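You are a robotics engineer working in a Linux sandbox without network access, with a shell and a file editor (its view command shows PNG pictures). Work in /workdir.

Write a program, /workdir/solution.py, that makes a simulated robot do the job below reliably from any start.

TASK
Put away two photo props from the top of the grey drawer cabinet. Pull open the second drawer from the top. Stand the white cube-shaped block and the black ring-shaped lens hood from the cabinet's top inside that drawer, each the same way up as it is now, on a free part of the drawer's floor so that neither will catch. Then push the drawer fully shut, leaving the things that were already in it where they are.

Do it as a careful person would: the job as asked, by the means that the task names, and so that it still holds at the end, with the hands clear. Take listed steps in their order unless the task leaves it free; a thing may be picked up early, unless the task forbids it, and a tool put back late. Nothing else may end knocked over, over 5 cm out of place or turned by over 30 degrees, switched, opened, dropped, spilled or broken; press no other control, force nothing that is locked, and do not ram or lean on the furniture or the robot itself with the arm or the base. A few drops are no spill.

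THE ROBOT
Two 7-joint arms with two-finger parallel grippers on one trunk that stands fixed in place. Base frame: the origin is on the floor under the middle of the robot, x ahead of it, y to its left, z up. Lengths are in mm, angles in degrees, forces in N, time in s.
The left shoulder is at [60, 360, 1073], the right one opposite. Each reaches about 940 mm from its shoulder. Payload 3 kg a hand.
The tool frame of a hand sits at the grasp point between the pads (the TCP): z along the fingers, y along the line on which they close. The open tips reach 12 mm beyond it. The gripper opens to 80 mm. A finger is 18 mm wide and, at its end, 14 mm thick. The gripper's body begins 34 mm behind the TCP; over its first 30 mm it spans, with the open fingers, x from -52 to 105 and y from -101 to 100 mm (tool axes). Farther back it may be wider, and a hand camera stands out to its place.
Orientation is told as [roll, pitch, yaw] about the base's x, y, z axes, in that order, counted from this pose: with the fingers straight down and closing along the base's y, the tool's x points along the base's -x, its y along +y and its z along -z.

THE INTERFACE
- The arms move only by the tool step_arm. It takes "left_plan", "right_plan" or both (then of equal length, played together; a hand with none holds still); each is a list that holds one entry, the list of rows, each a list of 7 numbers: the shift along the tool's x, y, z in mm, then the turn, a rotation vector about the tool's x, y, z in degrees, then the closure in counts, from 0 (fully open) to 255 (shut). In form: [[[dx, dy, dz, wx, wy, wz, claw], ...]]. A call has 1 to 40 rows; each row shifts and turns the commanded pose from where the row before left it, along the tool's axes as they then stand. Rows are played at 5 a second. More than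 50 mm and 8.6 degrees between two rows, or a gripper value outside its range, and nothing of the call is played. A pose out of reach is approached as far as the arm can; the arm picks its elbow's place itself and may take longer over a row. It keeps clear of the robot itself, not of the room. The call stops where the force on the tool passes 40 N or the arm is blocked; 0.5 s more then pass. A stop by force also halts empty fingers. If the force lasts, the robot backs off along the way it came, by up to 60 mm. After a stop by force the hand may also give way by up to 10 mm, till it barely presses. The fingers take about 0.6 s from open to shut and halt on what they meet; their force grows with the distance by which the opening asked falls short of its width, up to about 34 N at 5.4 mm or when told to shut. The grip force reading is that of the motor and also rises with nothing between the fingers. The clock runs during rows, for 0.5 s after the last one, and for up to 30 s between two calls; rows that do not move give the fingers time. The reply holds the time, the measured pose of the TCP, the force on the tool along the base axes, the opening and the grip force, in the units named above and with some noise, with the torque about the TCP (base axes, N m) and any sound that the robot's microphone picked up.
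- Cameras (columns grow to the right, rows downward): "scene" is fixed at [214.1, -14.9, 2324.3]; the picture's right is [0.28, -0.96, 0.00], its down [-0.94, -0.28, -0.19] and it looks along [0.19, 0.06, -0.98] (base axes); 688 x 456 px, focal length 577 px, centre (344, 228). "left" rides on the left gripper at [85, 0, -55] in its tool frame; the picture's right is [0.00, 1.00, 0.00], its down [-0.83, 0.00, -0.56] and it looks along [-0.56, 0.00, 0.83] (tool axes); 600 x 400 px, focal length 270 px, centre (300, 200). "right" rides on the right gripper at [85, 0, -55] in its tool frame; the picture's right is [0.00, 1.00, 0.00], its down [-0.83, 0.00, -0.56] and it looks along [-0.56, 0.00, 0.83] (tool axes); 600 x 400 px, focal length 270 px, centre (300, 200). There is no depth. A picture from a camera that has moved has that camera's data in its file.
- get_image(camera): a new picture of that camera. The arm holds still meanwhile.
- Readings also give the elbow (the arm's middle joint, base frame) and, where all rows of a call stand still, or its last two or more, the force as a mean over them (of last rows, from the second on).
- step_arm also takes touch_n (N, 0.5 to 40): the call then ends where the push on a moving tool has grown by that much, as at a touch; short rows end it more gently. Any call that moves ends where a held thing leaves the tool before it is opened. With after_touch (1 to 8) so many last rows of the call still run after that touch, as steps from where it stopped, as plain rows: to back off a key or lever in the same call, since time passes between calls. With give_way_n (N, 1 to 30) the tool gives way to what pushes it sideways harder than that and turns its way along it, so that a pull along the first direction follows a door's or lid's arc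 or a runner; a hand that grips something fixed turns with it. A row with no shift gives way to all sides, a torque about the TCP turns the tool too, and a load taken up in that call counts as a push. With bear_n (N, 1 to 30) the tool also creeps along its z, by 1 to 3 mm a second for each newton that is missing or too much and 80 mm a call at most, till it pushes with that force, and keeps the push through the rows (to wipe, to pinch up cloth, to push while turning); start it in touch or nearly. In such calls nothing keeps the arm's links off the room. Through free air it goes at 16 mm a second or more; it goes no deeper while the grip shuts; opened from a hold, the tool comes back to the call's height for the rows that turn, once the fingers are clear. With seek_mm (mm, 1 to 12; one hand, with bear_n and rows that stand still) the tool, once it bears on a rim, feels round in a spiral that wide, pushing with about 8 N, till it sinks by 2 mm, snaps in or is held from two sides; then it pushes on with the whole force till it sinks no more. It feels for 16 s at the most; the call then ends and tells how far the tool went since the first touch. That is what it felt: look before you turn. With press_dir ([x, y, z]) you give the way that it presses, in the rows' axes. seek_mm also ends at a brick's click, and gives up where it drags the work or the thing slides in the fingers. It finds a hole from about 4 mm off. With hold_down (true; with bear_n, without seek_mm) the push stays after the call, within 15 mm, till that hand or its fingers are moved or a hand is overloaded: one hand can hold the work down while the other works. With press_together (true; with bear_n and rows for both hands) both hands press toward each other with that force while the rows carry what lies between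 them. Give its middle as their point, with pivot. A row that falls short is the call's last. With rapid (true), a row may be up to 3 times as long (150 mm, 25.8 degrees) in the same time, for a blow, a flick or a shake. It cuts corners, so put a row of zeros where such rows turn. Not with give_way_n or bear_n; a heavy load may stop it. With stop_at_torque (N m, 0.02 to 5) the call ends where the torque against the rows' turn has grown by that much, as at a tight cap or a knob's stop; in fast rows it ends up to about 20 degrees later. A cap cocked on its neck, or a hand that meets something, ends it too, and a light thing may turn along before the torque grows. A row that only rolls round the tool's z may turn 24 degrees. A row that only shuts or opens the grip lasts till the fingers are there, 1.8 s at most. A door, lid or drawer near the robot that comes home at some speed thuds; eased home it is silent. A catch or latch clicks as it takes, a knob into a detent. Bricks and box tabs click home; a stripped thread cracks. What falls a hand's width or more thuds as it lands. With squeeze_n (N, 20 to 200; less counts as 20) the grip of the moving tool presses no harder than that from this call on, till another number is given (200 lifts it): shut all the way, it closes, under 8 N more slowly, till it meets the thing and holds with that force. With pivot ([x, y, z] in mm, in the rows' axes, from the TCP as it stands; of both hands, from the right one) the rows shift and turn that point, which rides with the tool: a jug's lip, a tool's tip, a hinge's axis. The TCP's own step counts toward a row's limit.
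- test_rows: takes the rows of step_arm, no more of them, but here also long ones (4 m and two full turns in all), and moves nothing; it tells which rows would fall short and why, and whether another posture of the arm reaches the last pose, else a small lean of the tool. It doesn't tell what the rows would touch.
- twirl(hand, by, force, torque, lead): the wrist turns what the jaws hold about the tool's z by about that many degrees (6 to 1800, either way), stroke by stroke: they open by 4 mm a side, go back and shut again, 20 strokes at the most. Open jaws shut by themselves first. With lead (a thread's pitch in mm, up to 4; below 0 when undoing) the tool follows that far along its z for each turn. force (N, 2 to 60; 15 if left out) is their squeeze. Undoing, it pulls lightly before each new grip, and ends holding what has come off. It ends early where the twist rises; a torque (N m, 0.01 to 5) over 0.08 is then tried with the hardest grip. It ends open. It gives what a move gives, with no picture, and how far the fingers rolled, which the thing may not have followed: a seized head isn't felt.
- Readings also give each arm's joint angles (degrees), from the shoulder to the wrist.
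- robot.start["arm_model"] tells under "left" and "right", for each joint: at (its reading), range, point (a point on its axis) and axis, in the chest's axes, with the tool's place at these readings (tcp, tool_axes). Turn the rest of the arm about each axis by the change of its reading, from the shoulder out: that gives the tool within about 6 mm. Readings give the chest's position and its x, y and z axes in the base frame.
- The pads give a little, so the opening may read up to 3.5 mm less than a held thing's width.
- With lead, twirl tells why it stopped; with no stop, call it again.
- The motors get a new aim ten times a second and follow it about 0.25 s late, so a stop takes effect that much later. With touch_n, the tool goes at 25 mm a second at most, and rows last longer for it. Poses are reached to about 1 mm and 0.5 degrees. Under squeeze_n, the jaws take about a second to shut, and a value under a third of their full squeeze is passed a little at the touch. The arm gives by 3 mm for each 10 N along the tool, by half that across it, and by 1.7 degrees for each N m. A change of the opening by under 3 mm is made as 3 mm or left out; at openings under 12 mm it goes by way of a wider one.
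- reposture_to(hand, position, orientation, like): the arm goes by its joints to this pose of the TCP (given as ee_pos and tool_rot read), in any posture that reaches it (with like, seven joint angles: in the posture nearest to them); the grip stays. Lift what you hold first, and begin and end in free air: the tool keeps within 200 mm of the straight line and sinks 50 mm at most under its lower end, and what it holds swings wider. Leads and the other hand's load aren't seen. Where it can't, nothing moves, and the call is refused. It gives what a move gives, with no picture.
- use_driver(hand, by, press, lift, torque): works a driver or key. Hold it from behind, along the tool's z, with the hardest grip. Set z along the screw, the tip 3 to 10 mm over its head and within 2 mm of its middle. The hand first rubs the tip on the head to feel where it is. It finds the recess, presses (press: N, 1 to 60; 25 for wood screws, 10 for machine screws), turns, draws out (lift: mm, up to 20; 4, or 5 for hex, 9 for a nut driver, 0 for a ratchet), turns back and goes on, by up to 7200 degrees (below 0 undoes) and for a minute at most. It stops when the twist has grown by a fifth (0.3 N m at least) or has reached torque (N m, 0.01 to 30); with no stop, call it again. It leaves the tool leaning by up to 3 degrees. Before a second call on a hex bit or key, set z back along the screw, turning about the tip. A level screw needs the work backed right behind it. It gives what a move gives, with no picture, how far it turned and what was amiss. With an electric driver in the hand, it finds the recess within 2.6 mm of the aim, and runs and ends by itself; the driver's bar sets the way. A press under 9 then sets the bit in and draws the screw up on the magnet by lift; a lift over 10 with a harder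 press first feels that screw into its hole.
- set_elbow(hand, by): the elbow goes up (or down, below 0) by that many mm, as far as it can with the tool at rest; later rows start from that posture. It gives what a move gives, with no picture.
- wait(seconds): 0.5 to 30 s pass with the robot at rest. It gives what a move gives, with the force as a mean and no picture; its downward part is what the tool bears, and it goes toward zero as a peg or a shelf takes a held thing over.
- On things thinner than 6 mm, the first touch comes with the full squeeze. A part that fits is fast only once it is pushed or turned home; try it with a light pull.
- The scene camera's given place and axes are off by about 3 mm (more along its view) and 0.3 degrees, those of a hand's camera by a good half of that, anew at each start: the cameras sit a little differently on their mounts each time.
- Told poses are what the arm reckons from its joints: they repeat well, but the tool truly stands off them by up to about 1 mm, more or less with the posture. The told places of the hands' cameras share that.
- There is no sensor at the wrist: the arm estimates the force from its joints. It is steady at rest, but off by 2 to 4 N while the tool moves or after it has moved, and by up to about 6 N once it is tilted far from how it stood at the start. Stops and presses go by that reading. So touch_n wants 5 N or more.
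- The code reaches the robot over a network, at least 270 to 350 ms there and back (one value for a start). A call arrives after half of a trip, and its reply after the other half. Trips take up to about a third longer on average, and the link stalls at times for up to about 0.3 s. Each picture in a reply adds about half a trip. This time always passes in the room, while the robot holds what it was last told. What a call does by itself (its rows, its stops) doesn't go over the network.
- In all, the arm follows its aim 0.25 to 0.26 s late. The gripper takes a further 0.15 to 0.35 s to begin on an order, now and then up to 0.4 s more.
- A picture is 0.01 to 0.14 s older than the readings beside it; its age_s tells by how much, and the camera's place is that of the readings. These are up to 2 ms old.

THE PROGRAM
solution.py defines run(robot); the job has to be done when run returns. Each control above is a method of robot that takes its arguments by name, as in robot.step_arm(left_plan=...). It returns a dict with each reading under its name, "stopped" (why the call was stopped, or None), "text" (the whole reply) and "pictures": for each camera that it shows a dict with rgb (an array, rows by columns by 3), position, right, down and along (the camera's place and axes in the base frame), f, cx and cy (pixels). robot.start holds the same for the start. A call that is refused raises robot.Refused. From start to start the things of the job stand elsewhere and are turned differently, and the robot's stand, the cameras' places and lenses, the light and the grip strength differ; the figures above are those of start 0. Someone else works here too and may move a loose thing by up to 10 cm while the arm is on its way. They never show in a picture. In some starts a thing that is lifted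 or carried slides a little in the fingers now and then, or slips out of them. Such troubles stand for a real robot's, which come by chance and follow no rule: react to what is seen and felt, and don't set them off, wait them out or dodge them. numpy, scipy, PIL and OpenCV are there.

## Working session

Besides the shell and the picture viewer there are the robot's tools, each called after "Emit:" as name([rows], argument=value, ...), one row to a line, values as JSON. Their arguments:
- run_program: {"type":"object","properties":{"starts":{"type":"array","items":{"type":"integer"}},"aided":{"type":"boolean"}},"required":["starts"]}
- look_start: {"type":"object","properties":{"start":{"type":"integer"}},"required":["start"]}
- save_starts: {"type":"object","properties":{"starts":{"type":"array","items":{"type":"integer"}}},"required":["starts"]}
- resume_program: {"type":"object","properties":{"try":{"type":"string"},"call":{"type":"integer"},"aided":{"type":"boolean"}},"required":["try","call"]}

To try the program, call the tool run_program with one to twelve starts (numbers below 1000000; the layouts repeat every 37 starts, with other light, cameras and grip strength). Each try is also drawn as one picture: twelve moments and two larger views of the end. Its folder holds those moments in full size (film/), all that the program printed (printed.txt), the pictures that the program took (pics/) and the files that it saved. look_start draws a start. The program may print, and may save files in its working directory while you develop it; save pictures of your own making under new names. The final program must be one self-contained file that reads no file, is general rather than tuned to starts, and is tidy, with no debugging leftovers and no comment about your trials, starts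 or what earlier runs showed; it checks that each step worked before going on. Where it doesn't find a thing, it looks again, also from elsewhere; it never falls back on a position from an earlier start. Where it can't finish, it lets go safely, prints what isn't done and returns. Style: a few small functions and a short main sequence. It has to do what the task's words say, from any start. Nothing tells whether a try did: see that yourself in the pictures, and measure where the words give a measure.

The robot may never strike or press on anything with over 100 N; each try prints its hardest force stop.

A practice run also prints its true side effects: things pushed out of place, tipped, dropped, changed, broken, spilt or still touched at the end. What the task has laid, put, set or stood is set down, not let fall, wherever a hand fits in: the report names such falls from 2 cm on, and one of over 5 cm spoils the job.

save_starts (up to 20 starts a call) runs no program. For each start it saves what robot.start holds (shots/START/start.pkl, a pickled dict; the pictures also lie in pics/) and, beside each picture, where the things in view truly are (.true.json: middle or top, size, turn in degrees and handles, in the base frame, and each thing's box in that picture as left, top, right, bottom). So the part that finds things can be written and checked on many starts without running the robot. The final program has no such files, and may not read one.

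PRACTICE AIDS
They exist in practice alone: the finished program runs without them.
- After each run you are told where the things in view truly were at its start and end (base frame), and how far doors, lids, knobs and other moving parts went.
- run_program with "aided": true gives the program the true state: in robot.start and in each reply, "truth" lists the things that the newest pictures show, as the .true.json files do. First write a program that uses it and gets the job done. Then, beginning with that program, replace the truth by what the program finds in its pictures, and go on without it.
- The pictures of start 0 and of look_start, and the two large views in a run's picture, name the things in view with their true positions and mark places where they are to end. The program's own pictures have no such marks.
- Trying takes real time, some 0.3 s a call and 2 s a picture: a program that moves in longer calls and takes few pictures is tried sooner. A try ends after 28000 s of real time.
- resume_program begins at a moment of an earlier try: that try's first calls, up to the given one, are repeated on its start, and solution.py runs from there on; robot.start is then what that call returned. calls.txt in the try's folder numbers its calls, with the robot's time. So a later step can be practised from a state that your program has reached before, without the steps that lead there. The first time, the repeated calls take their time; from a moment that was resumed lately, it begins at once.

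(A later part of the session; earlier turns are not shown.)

View /workdir/runs/023_start32/film.png

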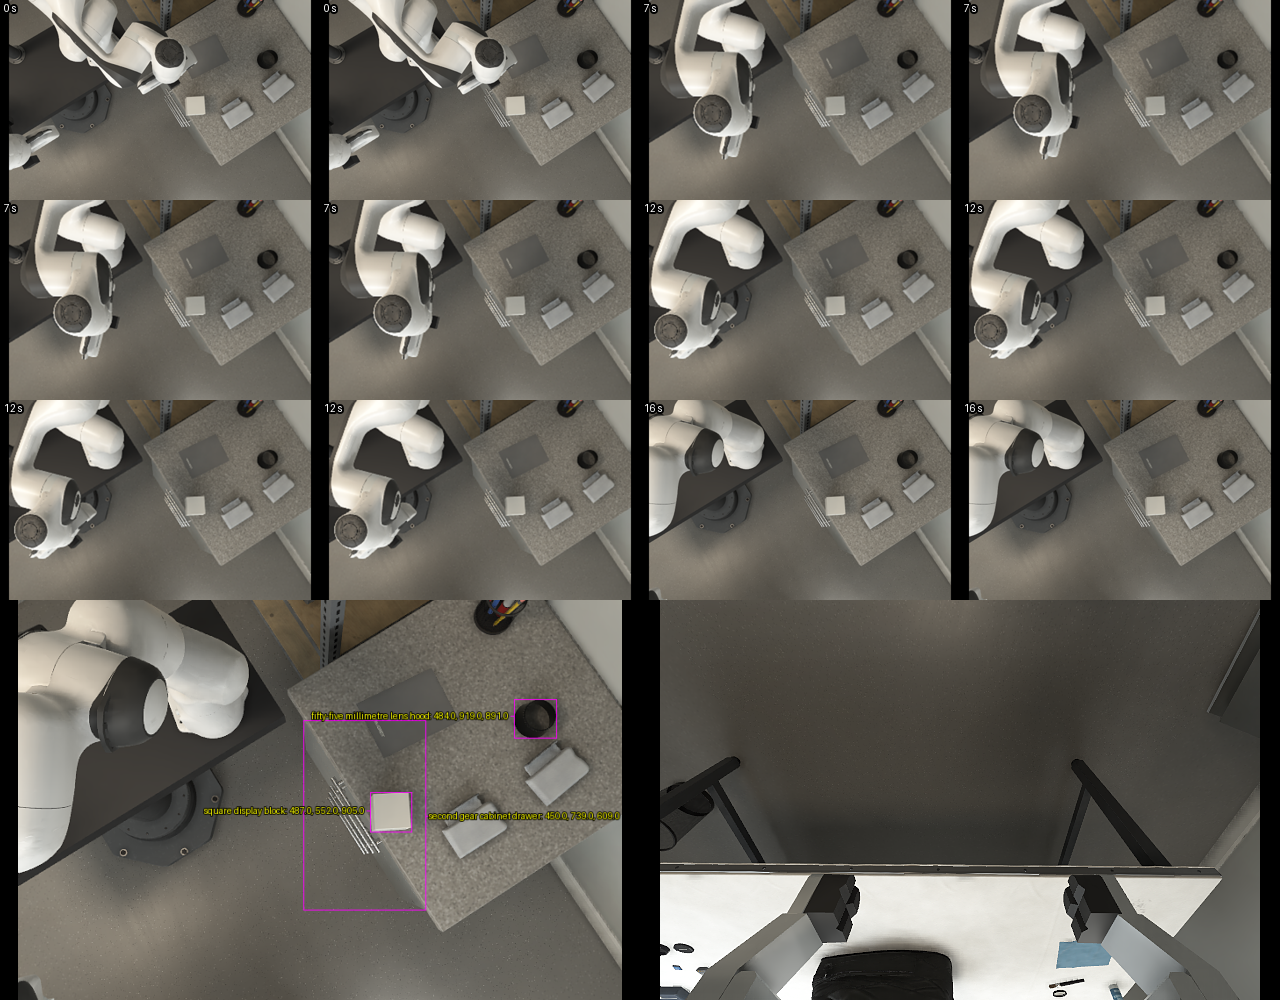

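View /workdir/runs/023_start35/film.png

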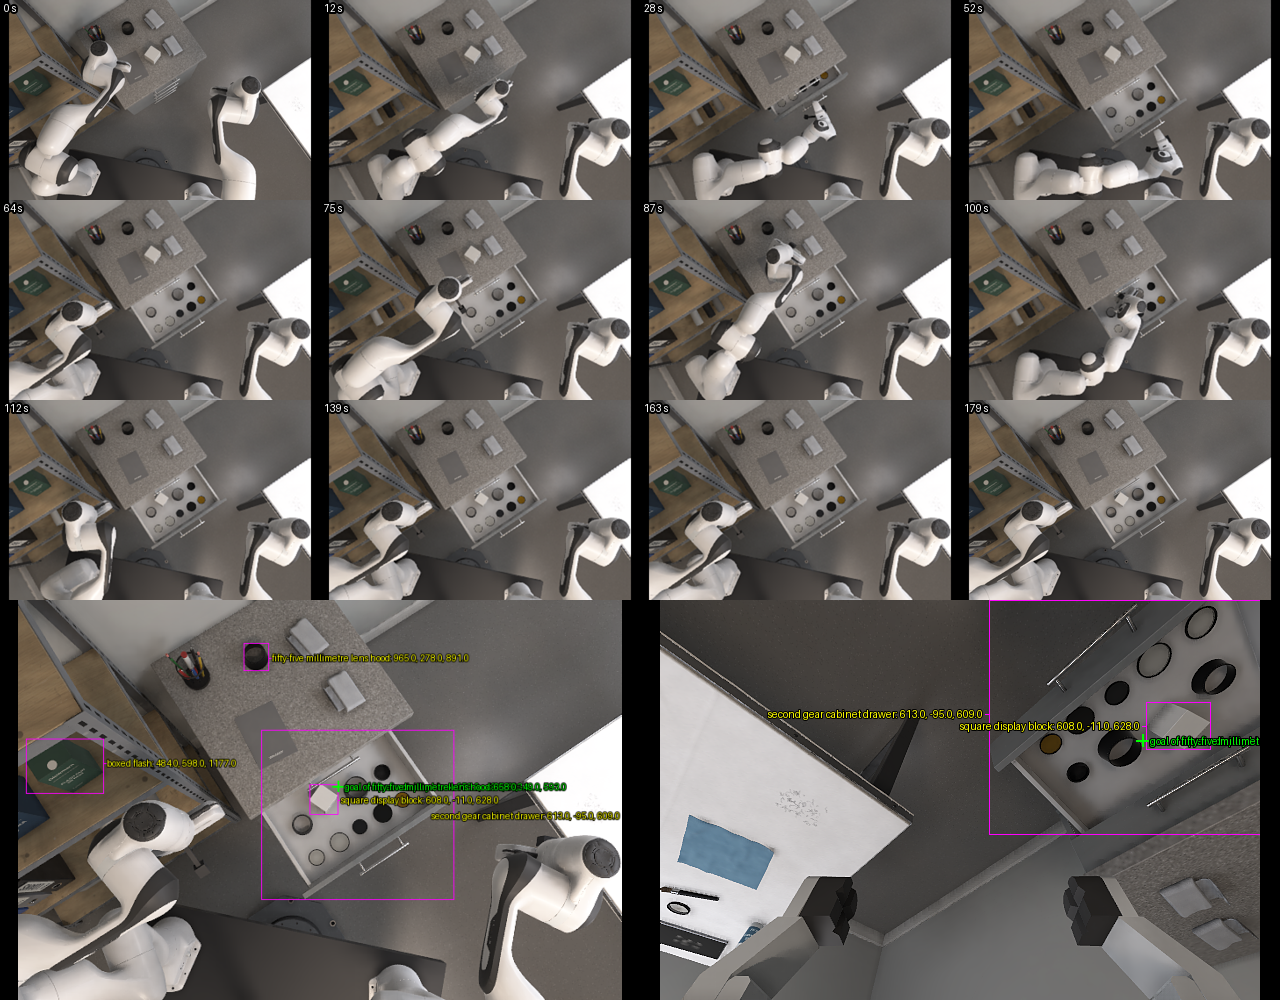

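```bash
cd /workdir && wc -l dev/prog.py
```

```text
936 dev/prog.py
```

```bash
cd /workdir && sed -n 1,470p dev/prog.py
```

```text
"""Put the white block and the lens hood away in the cabinet's second drawer.

All places are in the cabinet's frame, which is found from its handles: the origin is on
the floor under the middle of the shut handles, x runs into the cabinet, y to the left.
"""
from collections import namedtuple
from itertools import product

import cv2
import numpy as np
from scipy import ndimage
from scipy.spatial.transform import Rotation

Prop = namedtuple("Prop", "name round foot head height grip_height")
BLOCK = Prop("white block", False, 35, 35, 70, 53)
HOOD = Prop("lens hood", True, 38, 31.5, 42, 30)
PROPS = (BLOCK, HOOD)

TOP, FLOOR = 870, 593                     # heights of the cabinet's top and the drawer's floor
BARS = (761, 625, 490, 355)               # heights of the handles, from the top down
BAR = BARS[1]
TOP_AREA = (15, 580, -290, 290)           # x from, x to, y from, y to
LOW, TALL = {TOP: 40, FLOOR: 52}, 190     # heights allowed for things that are only seen from above
LIKENESS = {TOP: 0.47, FLOOR: 0.37}       # the least score at which a prop counts as seen on a surface
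AJAR = 100                                # how far out the drawer is where the hand turns on its handle
WIDE = 280                                # how far out it must be at least to count as open
BRINK = 55                                # x of the last place where a prop can stand safely on the top
HOVER = 65                                # from this far over a grasp the hand has a last look
SAG = 12                                  # how far a carried prop may have slid down in the fingers
LIFT = 34                                 # a hand raised by this much is clear of the prop it held
TRUNK_FRONT = 163                         # base x of the edge of the robot's own mounting plate
CELL = 2.5                                # grain of the maps
RESTS = {"left": ([380, 260, 1220], 45, [50, -45, -22, 133, -15, 89, 85]),       # base position, yaw and joint
         "right": ([480, -520, 1200], 0, [0, -21, -19, 121, -7, 80, -15])}      # angles of a resting arm
PAD = np.array([(38.1, 25.6), (47.6, 25.6), (53.7, 37.5), (47.6, 48.7), (39.6, 48.7)])
PAD_DEPTH = 93                            # an open pad's outline (right, down) at this depth before its camera
OPEN, ASTRIDE, SHUT = 0, 150, 255         # closures: wide, loosely round a handle, gripping


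class Trouble(Exception):
    """A step did not go as planned."""


# ---------------------------------------------------------------- geometry

def flat(position, heading=0.0):
    """An upright frame."""
    frame = np.eye(4)
    frame[:3, :3] = Rotation.from_euler("z", heading, degrees=True).as_matrix()
    frame[:3, 3] = position
    return frame


def pitched(angle):
    frame = np.eye(4)
    frame[:3, :3] = Rotation.from_euler("y", -angle, degrees=True).as_matrix()
    return frame


def tool(position, heading=0.0, tilt=0.0):
    """A tool pose with the fingers down, swung by tilt toward the heading; the camera is behind."""
    return flat(position, heading) @ pitched(tilt) @ np.diag([-1.0, 1, -1, 1])


def frames(places):
    """The upright frame at a place (x, y, z, heading), or those at a stack of places."""
    result = np.tile(np.eye(4), (*places.shape[:-1], 1, 1))
    result[..., :3, :3] = Rotation.from_rotvec(places[..., 3:] * (0, 0, 1), degrees=True).as_matrix()
    result[..., :3, 3] = places[..., :3]
    return result


def shifted(pose, x=0.0, y=0.0, z=0.0):
    return flat((x, y, z)) @ pose


def carried(poses, points):
    """The points, given in the poses' own axes, for one pose or a stack of them."""
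    return points @ np.swapaxes(poses[..., :3, :3], -1, -2) + poses[..., None, :3, 3]


def grid(*axes):
    return np.array(list(product(*axes)), float)


def line(start, end, step=40.0, long_way=False):
    """Poses from start (left out) to end, each at most one row from the last."""
    turn = Rotation.from_matrix(end[:3, :3] @ start[:3, :3].T).as_rotvec()
    if long_way:
        turn *= 1 - 2 * np.pi / np.linalg.norm(turn)
    shift = end[:3, 3] - start[:3, 3]
    count = int(max(np.linalg.norm(shift) / step, np.degrees(np.linalg.norm(turn)) / 8)) + 1
    share = np.arange(1, count + 1)[:, None] / count
    poses = np.tile(np.eye(4), (count, 1, 1))
    poses[:, :3, :3] = Rotation.from_rotvec(share * turn).as_matrix() @ start[:3, :3]
    poses[:, :3, 3] = start[:3, 3] + share * shift
    return poses


def balls(xs, ys, zs, radius):
    return grid(xs, ys, zs, [radius])


# The open hand as balls (x, y, z, radius) in tool axes: fingers, body, sensor box, camera, wrist.
HAND = np.vstack([
    balls((-4, 4), (-47, 47), (5, -6), 8), balls((0,), (-56, 56), (-24,), 12),
    balls((-11, 11), np.linspace(-92, 92, 11), (-44, -70, -97), 11),
    balls((-44,), (-10, 10), (-51, -70), 9), balls((92,), (0,), (-60,), 19),
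    balls((45, 65), (0,), (-78,), 10), balls((0,), (-70, 70), (-128,), 22),
    balls((0,), (0,), (-140, -175, -210, -250), 47)])


def outline(prop, count=24):
    """Points round the prop's side, for a half width of one."""
    angle = np.arange(count) * 2 * np.pi / count
    ring = np.c_[np.cos(angle), np.sin(angle), np.zeros(count)]
    return ring if prop.round else ring / np.abs(ring).max(1, keepdims=True)


def hull(prop, count=24):
    """Points on the rims of the prop's foot and head."""
    return np.vstack([outline(prop, count) * prop.foot, outline(prop, count) * prop.head + (0, 0, prop.height)])


# ---------------------------------------------------------------- the room

class Room:
    """What the arms must keep clear of: the furniture as boxes, loose things as mapped patches."""

    def __init__(self):
        self.frame = np.eye(4)
        self.pulled = 0.0
        self.contents = None
        self.things = {TOP: [Patch(TOP_AREA, None, TOP, TALL)], FLOOR: []}

    def boxes(self):
        fixed = [(35, 600, -298, 298, 0, TOP), (5, 600, -300, 300, 838, TOP),
                 (595, 2000, -2000, 2000, 0, 3000),                     # wall
                 (145, 600, 365, 2000, 0, 3000),                        # shelves, and room for the elbow to stray
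                 (-2000, -150, -2000, -380, 0, 800)]                    # table
        fixed += [(-6, 35, -102, 102, z - 6, z + 6) for z in BARS if z != BAR]
        drawer = [(-6, 35, -102, 102, BAR - 6, BAR + 6), (35, 69, -297, 297, 561, 696),
                  (69, 540, -272, 272, 561, FLOOR),
                  (69, 540, -272, -255, 561, 690), (69, 540, 255, 272, 561, 690)]
        return np.vstack([fixed, np.array(drawer) - (self.pulled, self.pulled, 0, 0, 0, 0)])

    def drawer_area(self):
        return 75 - self.pulled, 30, -248, 248

    def clearance(self, points, radii=0.0, standing_on=None):
        """The least gap for each set of balls; the surface that they stand on does not count."""
        points = points.astype(np.float32)
        gap = np.full(points.shape[:-1], 200.0, np.float32)
        for box in self.boxes().astype(np.float32):
            if standing_on is None or box[5] > standing_on:
                out = np.maximum(np.maximum(box[::2] - points, points - box[1::2]), 0)
                gap = np.minimum(gap, np.sqrt(np.einsum("...i,...i", out, out)))
        for patch in sum(self.things.values(), []):
            gap = np.minimum(gap, patch.distance(points))
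        return (gap - radii).min(-1)


class Patch:
    """Things of one height on a surface: the cells of an area that they cover (None for all)."""

    def __init__(self, area, covered, level, height):
        self.corner = np.array([area[0], area[2]])
        self.bottom, self.top = level, level + height
        covered = np.ones(cells(area, level).shape[:2], bool) if covered is None else covered
        self.map = ndimage.distance_transform_edt(~covered) * CELL if covered.any() else covered + 1e3

    def distance(self, points):
        index = np.rint((points[..., :2] - self.corner) / CELL).astype(int)
        inside = np.clip(index, 0, np.array(self.map.shape) - 1)
        across = np.hypot(self.map[inside[..., 0], inside[..., 1]],
                          np.linalg.norm(index - inside, axis=-1) * CELL)
        up = np.maximum(np.maximum(points[..., 2] - self.top, self.bottom - points[..., 2]), 0)
        return np.hypot(across, up)


def cells(area, level):
    x, y = np.meshgrid(np.arange(area[0], area[1], CELL), np.arange(area[2], area[3], CELL), indexing="ij")
    return np.stack([x, y, np.full_like(x, level)], -1)


# ---------------------------------------------------------------- the arms

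Route = namedtuple("Route", "path joints ease")
NO_ROUTE = Route(None, None, -1.0)


class Arm:
    """One arm: its readings, a model of its joints, and checked moves."""

    def __init__(self, robot, side, room):
        self.robot, self.side, self.room = robot, side, room
        self.reply, self.closure = robot.start, OPEN
        model, chest = robot.start["arm_model"][side], np.array(robot.start["chest position"])
        self.zero, self.limits = np.array(model["at"]), np.array(model["range"])
        self.pivots, self.axes = np.array(model["point"]) + chest, np.array(model["axis"])
        self.tcp = flat(model["tcp"] + chest)
        self.tcp[:3, :3] = Rotation.from_matrix(np.transpose(model["tool_axes"])).as_matrix()

    def read(self, name):
        return np.array(self.reply[f"{self.side}_{name}"])

    def pose(self):
        pose = tool(self.read("ee_pos"))
        pose[:3, :3] = Rotation.from_euler("xyz", self.read("tool_rot"), degrees=True).as_matrix() @ pose[:3, :3]
        return np.linalg.inv(self.room.frame) @ pose

    def joints(self):
        return self.read("joint angles")

    def shoulder(self):
        return carried(np.linalg.inv(self.room.frame), self.pivots[:1])[0]

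    def chain(self, joints):
        """The tool's pose, and a point and the direction of each joint's axis."""
        frame, pivots, axes = np.linalg.inv(self.room.frame), [], []
        for pivot, axis, angle in zip(self.pivots, self.axes, np.radians(joints - self.zero)):
            pivots.append(frame[:3, :3] @ pivot + frame[:3, 3])
            axes.append(frame[:3, :3] @ axis)
            frame[:3, :3] = frame[:3, :3] @ cv2.Rodrigues(axis * angle)[0]
            frame[:3, 3] = pivots[-1] - frame[:3, :3] @ pivot
        return frame @ self.tcp, np.array(pivots), np.array(axes)

    def margins(self, joints):
        """Degrees that are left before each joint's limits and before the elbow or the wrist is stretched."""
        return np.r_[joints - self.limits[:, 0] - 2, self.limits[:, 1] - joints - 2, joints[3] - 33, joints[5] - 2]

    def follow(self, joints, path):
        """The joint angles at the path's end, and the ease on the way: the least of the margins that it eats
        into, and of the links' gaps to the furniture. Under 0 it can't be done."""
        links, ease, at_first = [], 30.0, self.margins(joints)
        for goal in path:
            for _ in range(12):
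                pose, pivots, axes = self.chain(joints)
                error = np.r_[(goal[:3, 3] - pose[:3, 3]) / 300,
                              cv2.Rodrigues(goal[:3, :3] @ pose[:3, :3].T)[0].ravel()]
                if np.linalg.norm(error) < 0.004:
                    break
                jacobian = np.vstack([np.cross(axes, pose[:3, 3] - pivots).T / 300, axes.T])
                damped = jacobian @ jacobian.T + np.eye(6) / 500
                joints = joints + np.degrees(jacobian.T @ np.linalg.solve(damped, error))
            else:
                return joints, -1.0
            margins = self.margins(joints)
            ease = margins[margins < at_first - 2].min(initial=ease)
            if ease < 0:
                return joints, ease
            bend = pivots[4] + axes[4] * (axes[4] @ (pivots[3] - pivots[4]))
            forearm = np.linspace(0.5 * (bend + pivots[3]), pivots[4], 8)
            links.append(np.vstack([forearm, np.linspace(bend, pivots[4], 8)[1:], forearm[5:] - 65 * axes[5],
                                    pivots[2], pivots[3] + 55 * axes[3], pivots[3] - 55 * axes[3]]))
        return joints, min(ease, self.room.clearance(np.vstack(links), 62) - 5)

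    def route(self, joints, start, goals, load=None, via=()):
        """A clear way through the goals, straight or over what lies between, turning either way round."""
        first, ways, found = goals[0], [], []
        for rise in (0, 25, 50, 80, 130, 220):
            height = max(start[2, 3], first[2, 3]) + rise
            ways.append([shifted(pose, z=height - pose[2, 3]) for pose in (start, *via, first)] + list(goals))
        if load is None:
            ways.insert(0, [start, *goals])
        turned = np.trace(start[:3, :3].T @ first[:3, :3]) < 2
        for long_way in (False, True)[:1 + turned]:
            for corners in ways:
                legs = list(zip([start, *corners], corners, [False, long_way] + [False] * len(corners)))
                fine = np.vstack([line(a, b, 10, around) for a, b, around in legs])
                gaps = self.room.clearance(carried(fine, HAND[:, :3]), HAND[:, 3])
                if load is not None:
                    gaps = np.minimum(gaps, self.room.clearance(carried(fine, load)))
                if gaps.min() < min(12, gaps[0] - 1, gaps[-1] - 1):
                    continue
                path = np.vstack([line(a, b, 45, around) for a, b, around in legs if not np.allclose(a, b)] or [fine])
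                found.append(Route(path, *self.follow(joints, path)))
                break
            if found and found[-1].ease > 12:
                break
        return max(found, key=lambda route: route.ease, default=NO_ROUTE)

    def rows(self, path):
        steps = np.linalg.inv(np.vstack([self.pose()[None], path[:-1]])) @ path
        turns = Rotation.from_matrix(steps[:, :3, :3]).as_rotvec(degrees=True)
        return [[*shift, *turn, self.closure] for shift, turn in zip(steps[:, :3, 3].tolist(), turns.tolist())]

    def can_play(self, path):
        """Whether the robot itself finds these poses in reach and clear of its own body."""
        reply = self.robot.test_rows(**{f"{self.side}_plan": [self.rows(np.array(path))]})
        return f"{self.side} hand would fall short" not in reply

    def play(self, path, **options):
        """Runs through the poses; tells whether it got through without a stop."""
        for first in range(0, len(path), 40):
            rows = self.rows(path[first:first + 40])
            self.reply = self.robot.step_arm(**{f"{self.side}_plan": [rows]}, **options)
            if self.reply["stopped"]:
                return False
        return True

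    def move(self, path, **options):
        if not self.play(path, **options):
            raise Trouble(self.reply["stopped"])
        if np.linalg.norm(self.pose()[:3, 3] - path[-1][:3, 3]) > (15 if "give_way_n" in options else 6):
            raise Trouble(f"the {self.side} arm fell short")

    def retrace(self, path):
        """Goes back to the beginning of a path on which the hand was stopped."""
        apart = np.linalg.norm((path - self.pose()) * (50, 50, 50, 1), axis=(1, 2))
        back = path[:max(apart.argmin(), 1)][::-1]
        self.play(np.vstack([line(self.pose(), back[0]), back[1:]]))

    def slide(self, end, step=25.0, **options):
        self.move(line(self.pose(), end, step), **options)

    def go(self, end):
        route = self.route(self.joints(), self.pose(), [end])
        if route.ease < 0:
            raise Trouble(f"there is no clear way for the {self.side} arm")
        self.move(route.path)

    def rest(self):
        """Swings the raised arm into its resting posture."""
        position, yaw, joints = RESTS[self.side]
        self.reply = self.robot.reposture_to(hand=self.side, position=position, orientation=[0, 0, yaw], like=joints)
        if self.reply["stopped"]:
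            raise Trouble(self.reply["stopped"])

    def park(self):
        """Takes the hand out of the way, along a checked route if there is one, else by way of straight up."""
        position, yaw, _ = RESTS[self.side]
        start = self.pose()
        route = self.route(self.joints(), start, [np.linalg.inv(self.room.frame) @ tool(position, yaw)])
        self.play(route.path if route.ease >= 0 else line(start, shifted(start, z=max(1120 - start[2, 3], 1))))
        self.rest()

    def grip(self, closure, **options):
        """Sets the fingers and returns their gap."""
        self.closure = closure
        self.play(np.array([self.pose()] * 2), **options)
        return float(self.read("finger_gap"))

    def look(self):
        return View(self.robot.get_image(camera=self.side)["pictures"][self.side], self.room.frame)

    def look_from(self, eye, target):
        """Aims the part of the picture above the fingers at the target, from as near the eye as it can."""
        for share in (0, 0.08, 0.16, 0.24, 0.32):
            point = eye + share * (self.shoulder() - eye) * (0.3, 1, 0)
            tilt = np.degrees(np.arctan2(target[0] - point[0], point[2] - target[2])) - 22
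            route = self.route(self.joints(), self.pose(), [tool(point, 0, tilt) @ flat((-85, 0, 55))])
            if route.ease >= 0:
                self.move(route.path)
                return self.look()
        raise Trouble("no viewpoint is in reach")


# ---------------------------------------------------------------- seeing

class View:
    """A picture as log brightness of its weakest colour, which can be read at points in the room."""

    def __init__(self, picture, frame):
        axes = np.array([picture["right"], picture["down"], picture["along"]]) @ frame[:3, :3]
        self.eye = (picture["position"] - frame[:3, 3]) @ frame[:3, :3] + camera_offset(picture) @ axes
        lens = np.array([[picture["f"], 0, picture["cx"] - 0.5], [0, picture["f"], picture["cy"] - 0.5], [0, 0, 1]])
        self.matrix = (lens @ axes).T.astype(np.float32)
        self.image = np.log(cv2.GaussianBlur(picture["rgb"].min(2).astype(np.float32), (0, 0), 0.7) + 8)
        row, column = np.indices(self.image.shape)
        side = np.abs(column - picture["cx"])
        self.image[(row > 260) & (side > 84) & (side < row * 1.15 - 140)] = np.nan      # the fingers

    def at(self, points):
        """Brightness at the points; NaN where the picture does not show them."""
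        ray = (points - self.eye).astype(np.float32) @ self.matrix
        pixel = ray[..., :2] / np.maximum(ray[..., 2:], 1e-3)
        values = cv2.remap(self.image, pixel.reshape(len(points), -1, 2), None, cv2.INTER_LINEAR,
                           borderMode=cv2.BORDER_CONSTANT, borderValue=np.nan)
        return values.reshape(points.shape[:-1])

    def contrast(self, poses, points, offsets):
        """For each pose and point, how much brighter it is against the offset than along it."""
        return self.at(carried(poses, points - offsets)) - self.at(carried(poses, points + offsets))


def camera_offset(picture):
    """How far a hand's camera sits off its mount (right, down, along), from where it sees the open pads."""
    grey = np.log(cv2.GaussianBlur(picture["rgb"].mean(2).astype(np.float32), (0, 0), 1) + 8)
    edges, sides = np.linspace(PAD[:-1], PAD[1:], 8)[1:-1], np.diff(PAD, axis=0)
    outward = sides[:, ::-1] * (1, -1) / np.linalg.norm(sides, axis=1, keepdims=True)
    offset = np.zeros(3)
    for step, reach in ((1, 1.0), (0.15, 0.5)):
        tries = offset + grid(*[np.arange(-8, 9) * step] * 3)
        points = np.reshape([edges + reach * outward, edges - reach * outward], (2, 1, -1, 2))
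        rays = (np.concatenate([points, points * (-1, 1)], 2) - tries[:, None, :2]) / (PAD_DEPTH - tries[:, None, 2:])
        pixels = np.float32(rays * picture["f"] + (picture["cx"] - 0.5, picture["cy"] - 0.5))
        outside, inside = (cv2.remap(grey, each, None, cv2.INTER_LINEAR) for each in pixels)
        offset = tries[np.tanh(outside - inside).sum(1).argmax()]
    return offset


def bar_match(heights):
    """Evidence, and its weight, for the edges of bright handles at these heights."""
    sides = grid([0], np.linspace(-95, 95, 12), heights, (-1, 1))
    ends = grid((-2, 0, 2), (-101, 101), heights, (1, 2))

    def match(view, poses, blur):
        half = sides[:, 3:] * (5.5 + blur / 2, 0, 0)
        step = np.hstack([view.contrast(poses, sides[:, :3] + half, half),
                          view.contrast(poses, ends[:, :3], ends[:, 3:] * np.sign(ends[:, 1:2]) * (0, blur, 0))])
        return step / (np.abs(step) + 0.3), np.ones_like(step)
    return match


def eyes(view, poses):
    """The camera's place in each of the poses' own axes."""
    return np.einsum("ni,nij->nj", view.eye - poses[:, :3, 3], poses[:, :3, :3])


def hood_match(view, poses, blur):
    """Evidence, and its weight, for a dark outline along the near half of the foot and the far half of the head."""
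    ring = outline(HOOD, 36)
    facing = eyes(view, poses) @ (ring + (0, 0, (HOOD.foot - HOOD.head) / HOOD.height)).T > HOOD.foot
    step = view.contrast(poses, hull(HOOD, 36), np.vstack([ring, ring]) * blur * np.resize([0.4, 1.4, 0.9], (72, 1)))
    return -step / (np.abs(step) + 0.3), np.hstack([facing, ~facing])


def block_match(view, poses, blur):
    """Evidence, and its weight, for straight edges where the camera would see the block's."""
    sides, up, size = outline(BLOCK, 4), np.array([0, 0, 1.0]), BLOCK.foot
    beside = np.cross(up, sides)
    middles = (size - 0.5) * np.vstack([sides - up, sides + up, sides + beside]) + size * up
    along = np.repeat(np.vstack([beside, beside, 0 * sides + up]), 7, 0)
    across = np.repeat(np.vstack([sides - up / 2, sides + up / 2, (sides + beside) * 0.8]), 7, 0)
    points = np.repeat(middles, 7, 0) + along * np.resize(np.linspace(-0.8, 0.8, 7), (84, 1)) * size
    reach = blur * np.resize([0.4, 1.3, 0.8], (84, 1))
    crossing, running = (np.abs(view.contrast(poses, points, way * reach)) for way in (across, along))
    facing = eyes(view, poses) @ sides.T > size
    weights = np.hstack([facing, 1 - facing * 0.5, 0.7 * (facing ^ np.roll(facing, -1, 1))])
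    return (crossing - running) / (crossing + running + 0.03), np.repeat(weights, 7, 1)


def scores(match, views, places, blur):
    """How well the views bear out each place (x, y, z, heading), at most one."""
    result = []
    for part in np.array_split(places, len(places) // 4000 + 1):
        poses = frames(part)
        total = seen = possible = 0
        for view in views:
            value, weight = match(view, poses, blur)
            total = total + np.nansum(value * weight, 1)
            seen = seen + (weight * np.isfinite(value)).sum(1)
            possible = possible + weight.sum(1)
        result.append(total / np.maximum(seen, 0.6 * possible))
    return np.concatenate(result)


def search(match, views, places, turning):
    """The score of the best of the places, and that place refined."""
    rough, found = scores(match, views, places, 5.0), []
    for _ in range(8):
        place = places[rough.argmax()]
        rough[np.linalg.norm((places - place) * (1, 1, 1, 1.6), axis=1) < 25] = -1
        for step, blur in ((3, 4.0), (2, 3.0), (1.2, 2.5), (0.7, 2.0), (0.3, 1.5)):
            steps = np.arange(-2, 3) * step
            nearby = place + grid(steps, steps, [0], steps * turning if turning else [0])
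            place = nearby[scores(match, views, nearby, blur).argmax()]
        found.append((scores(match, views, place[None], 2.5)[0], place))
    return max(found, key=lambda item: item[0])
```

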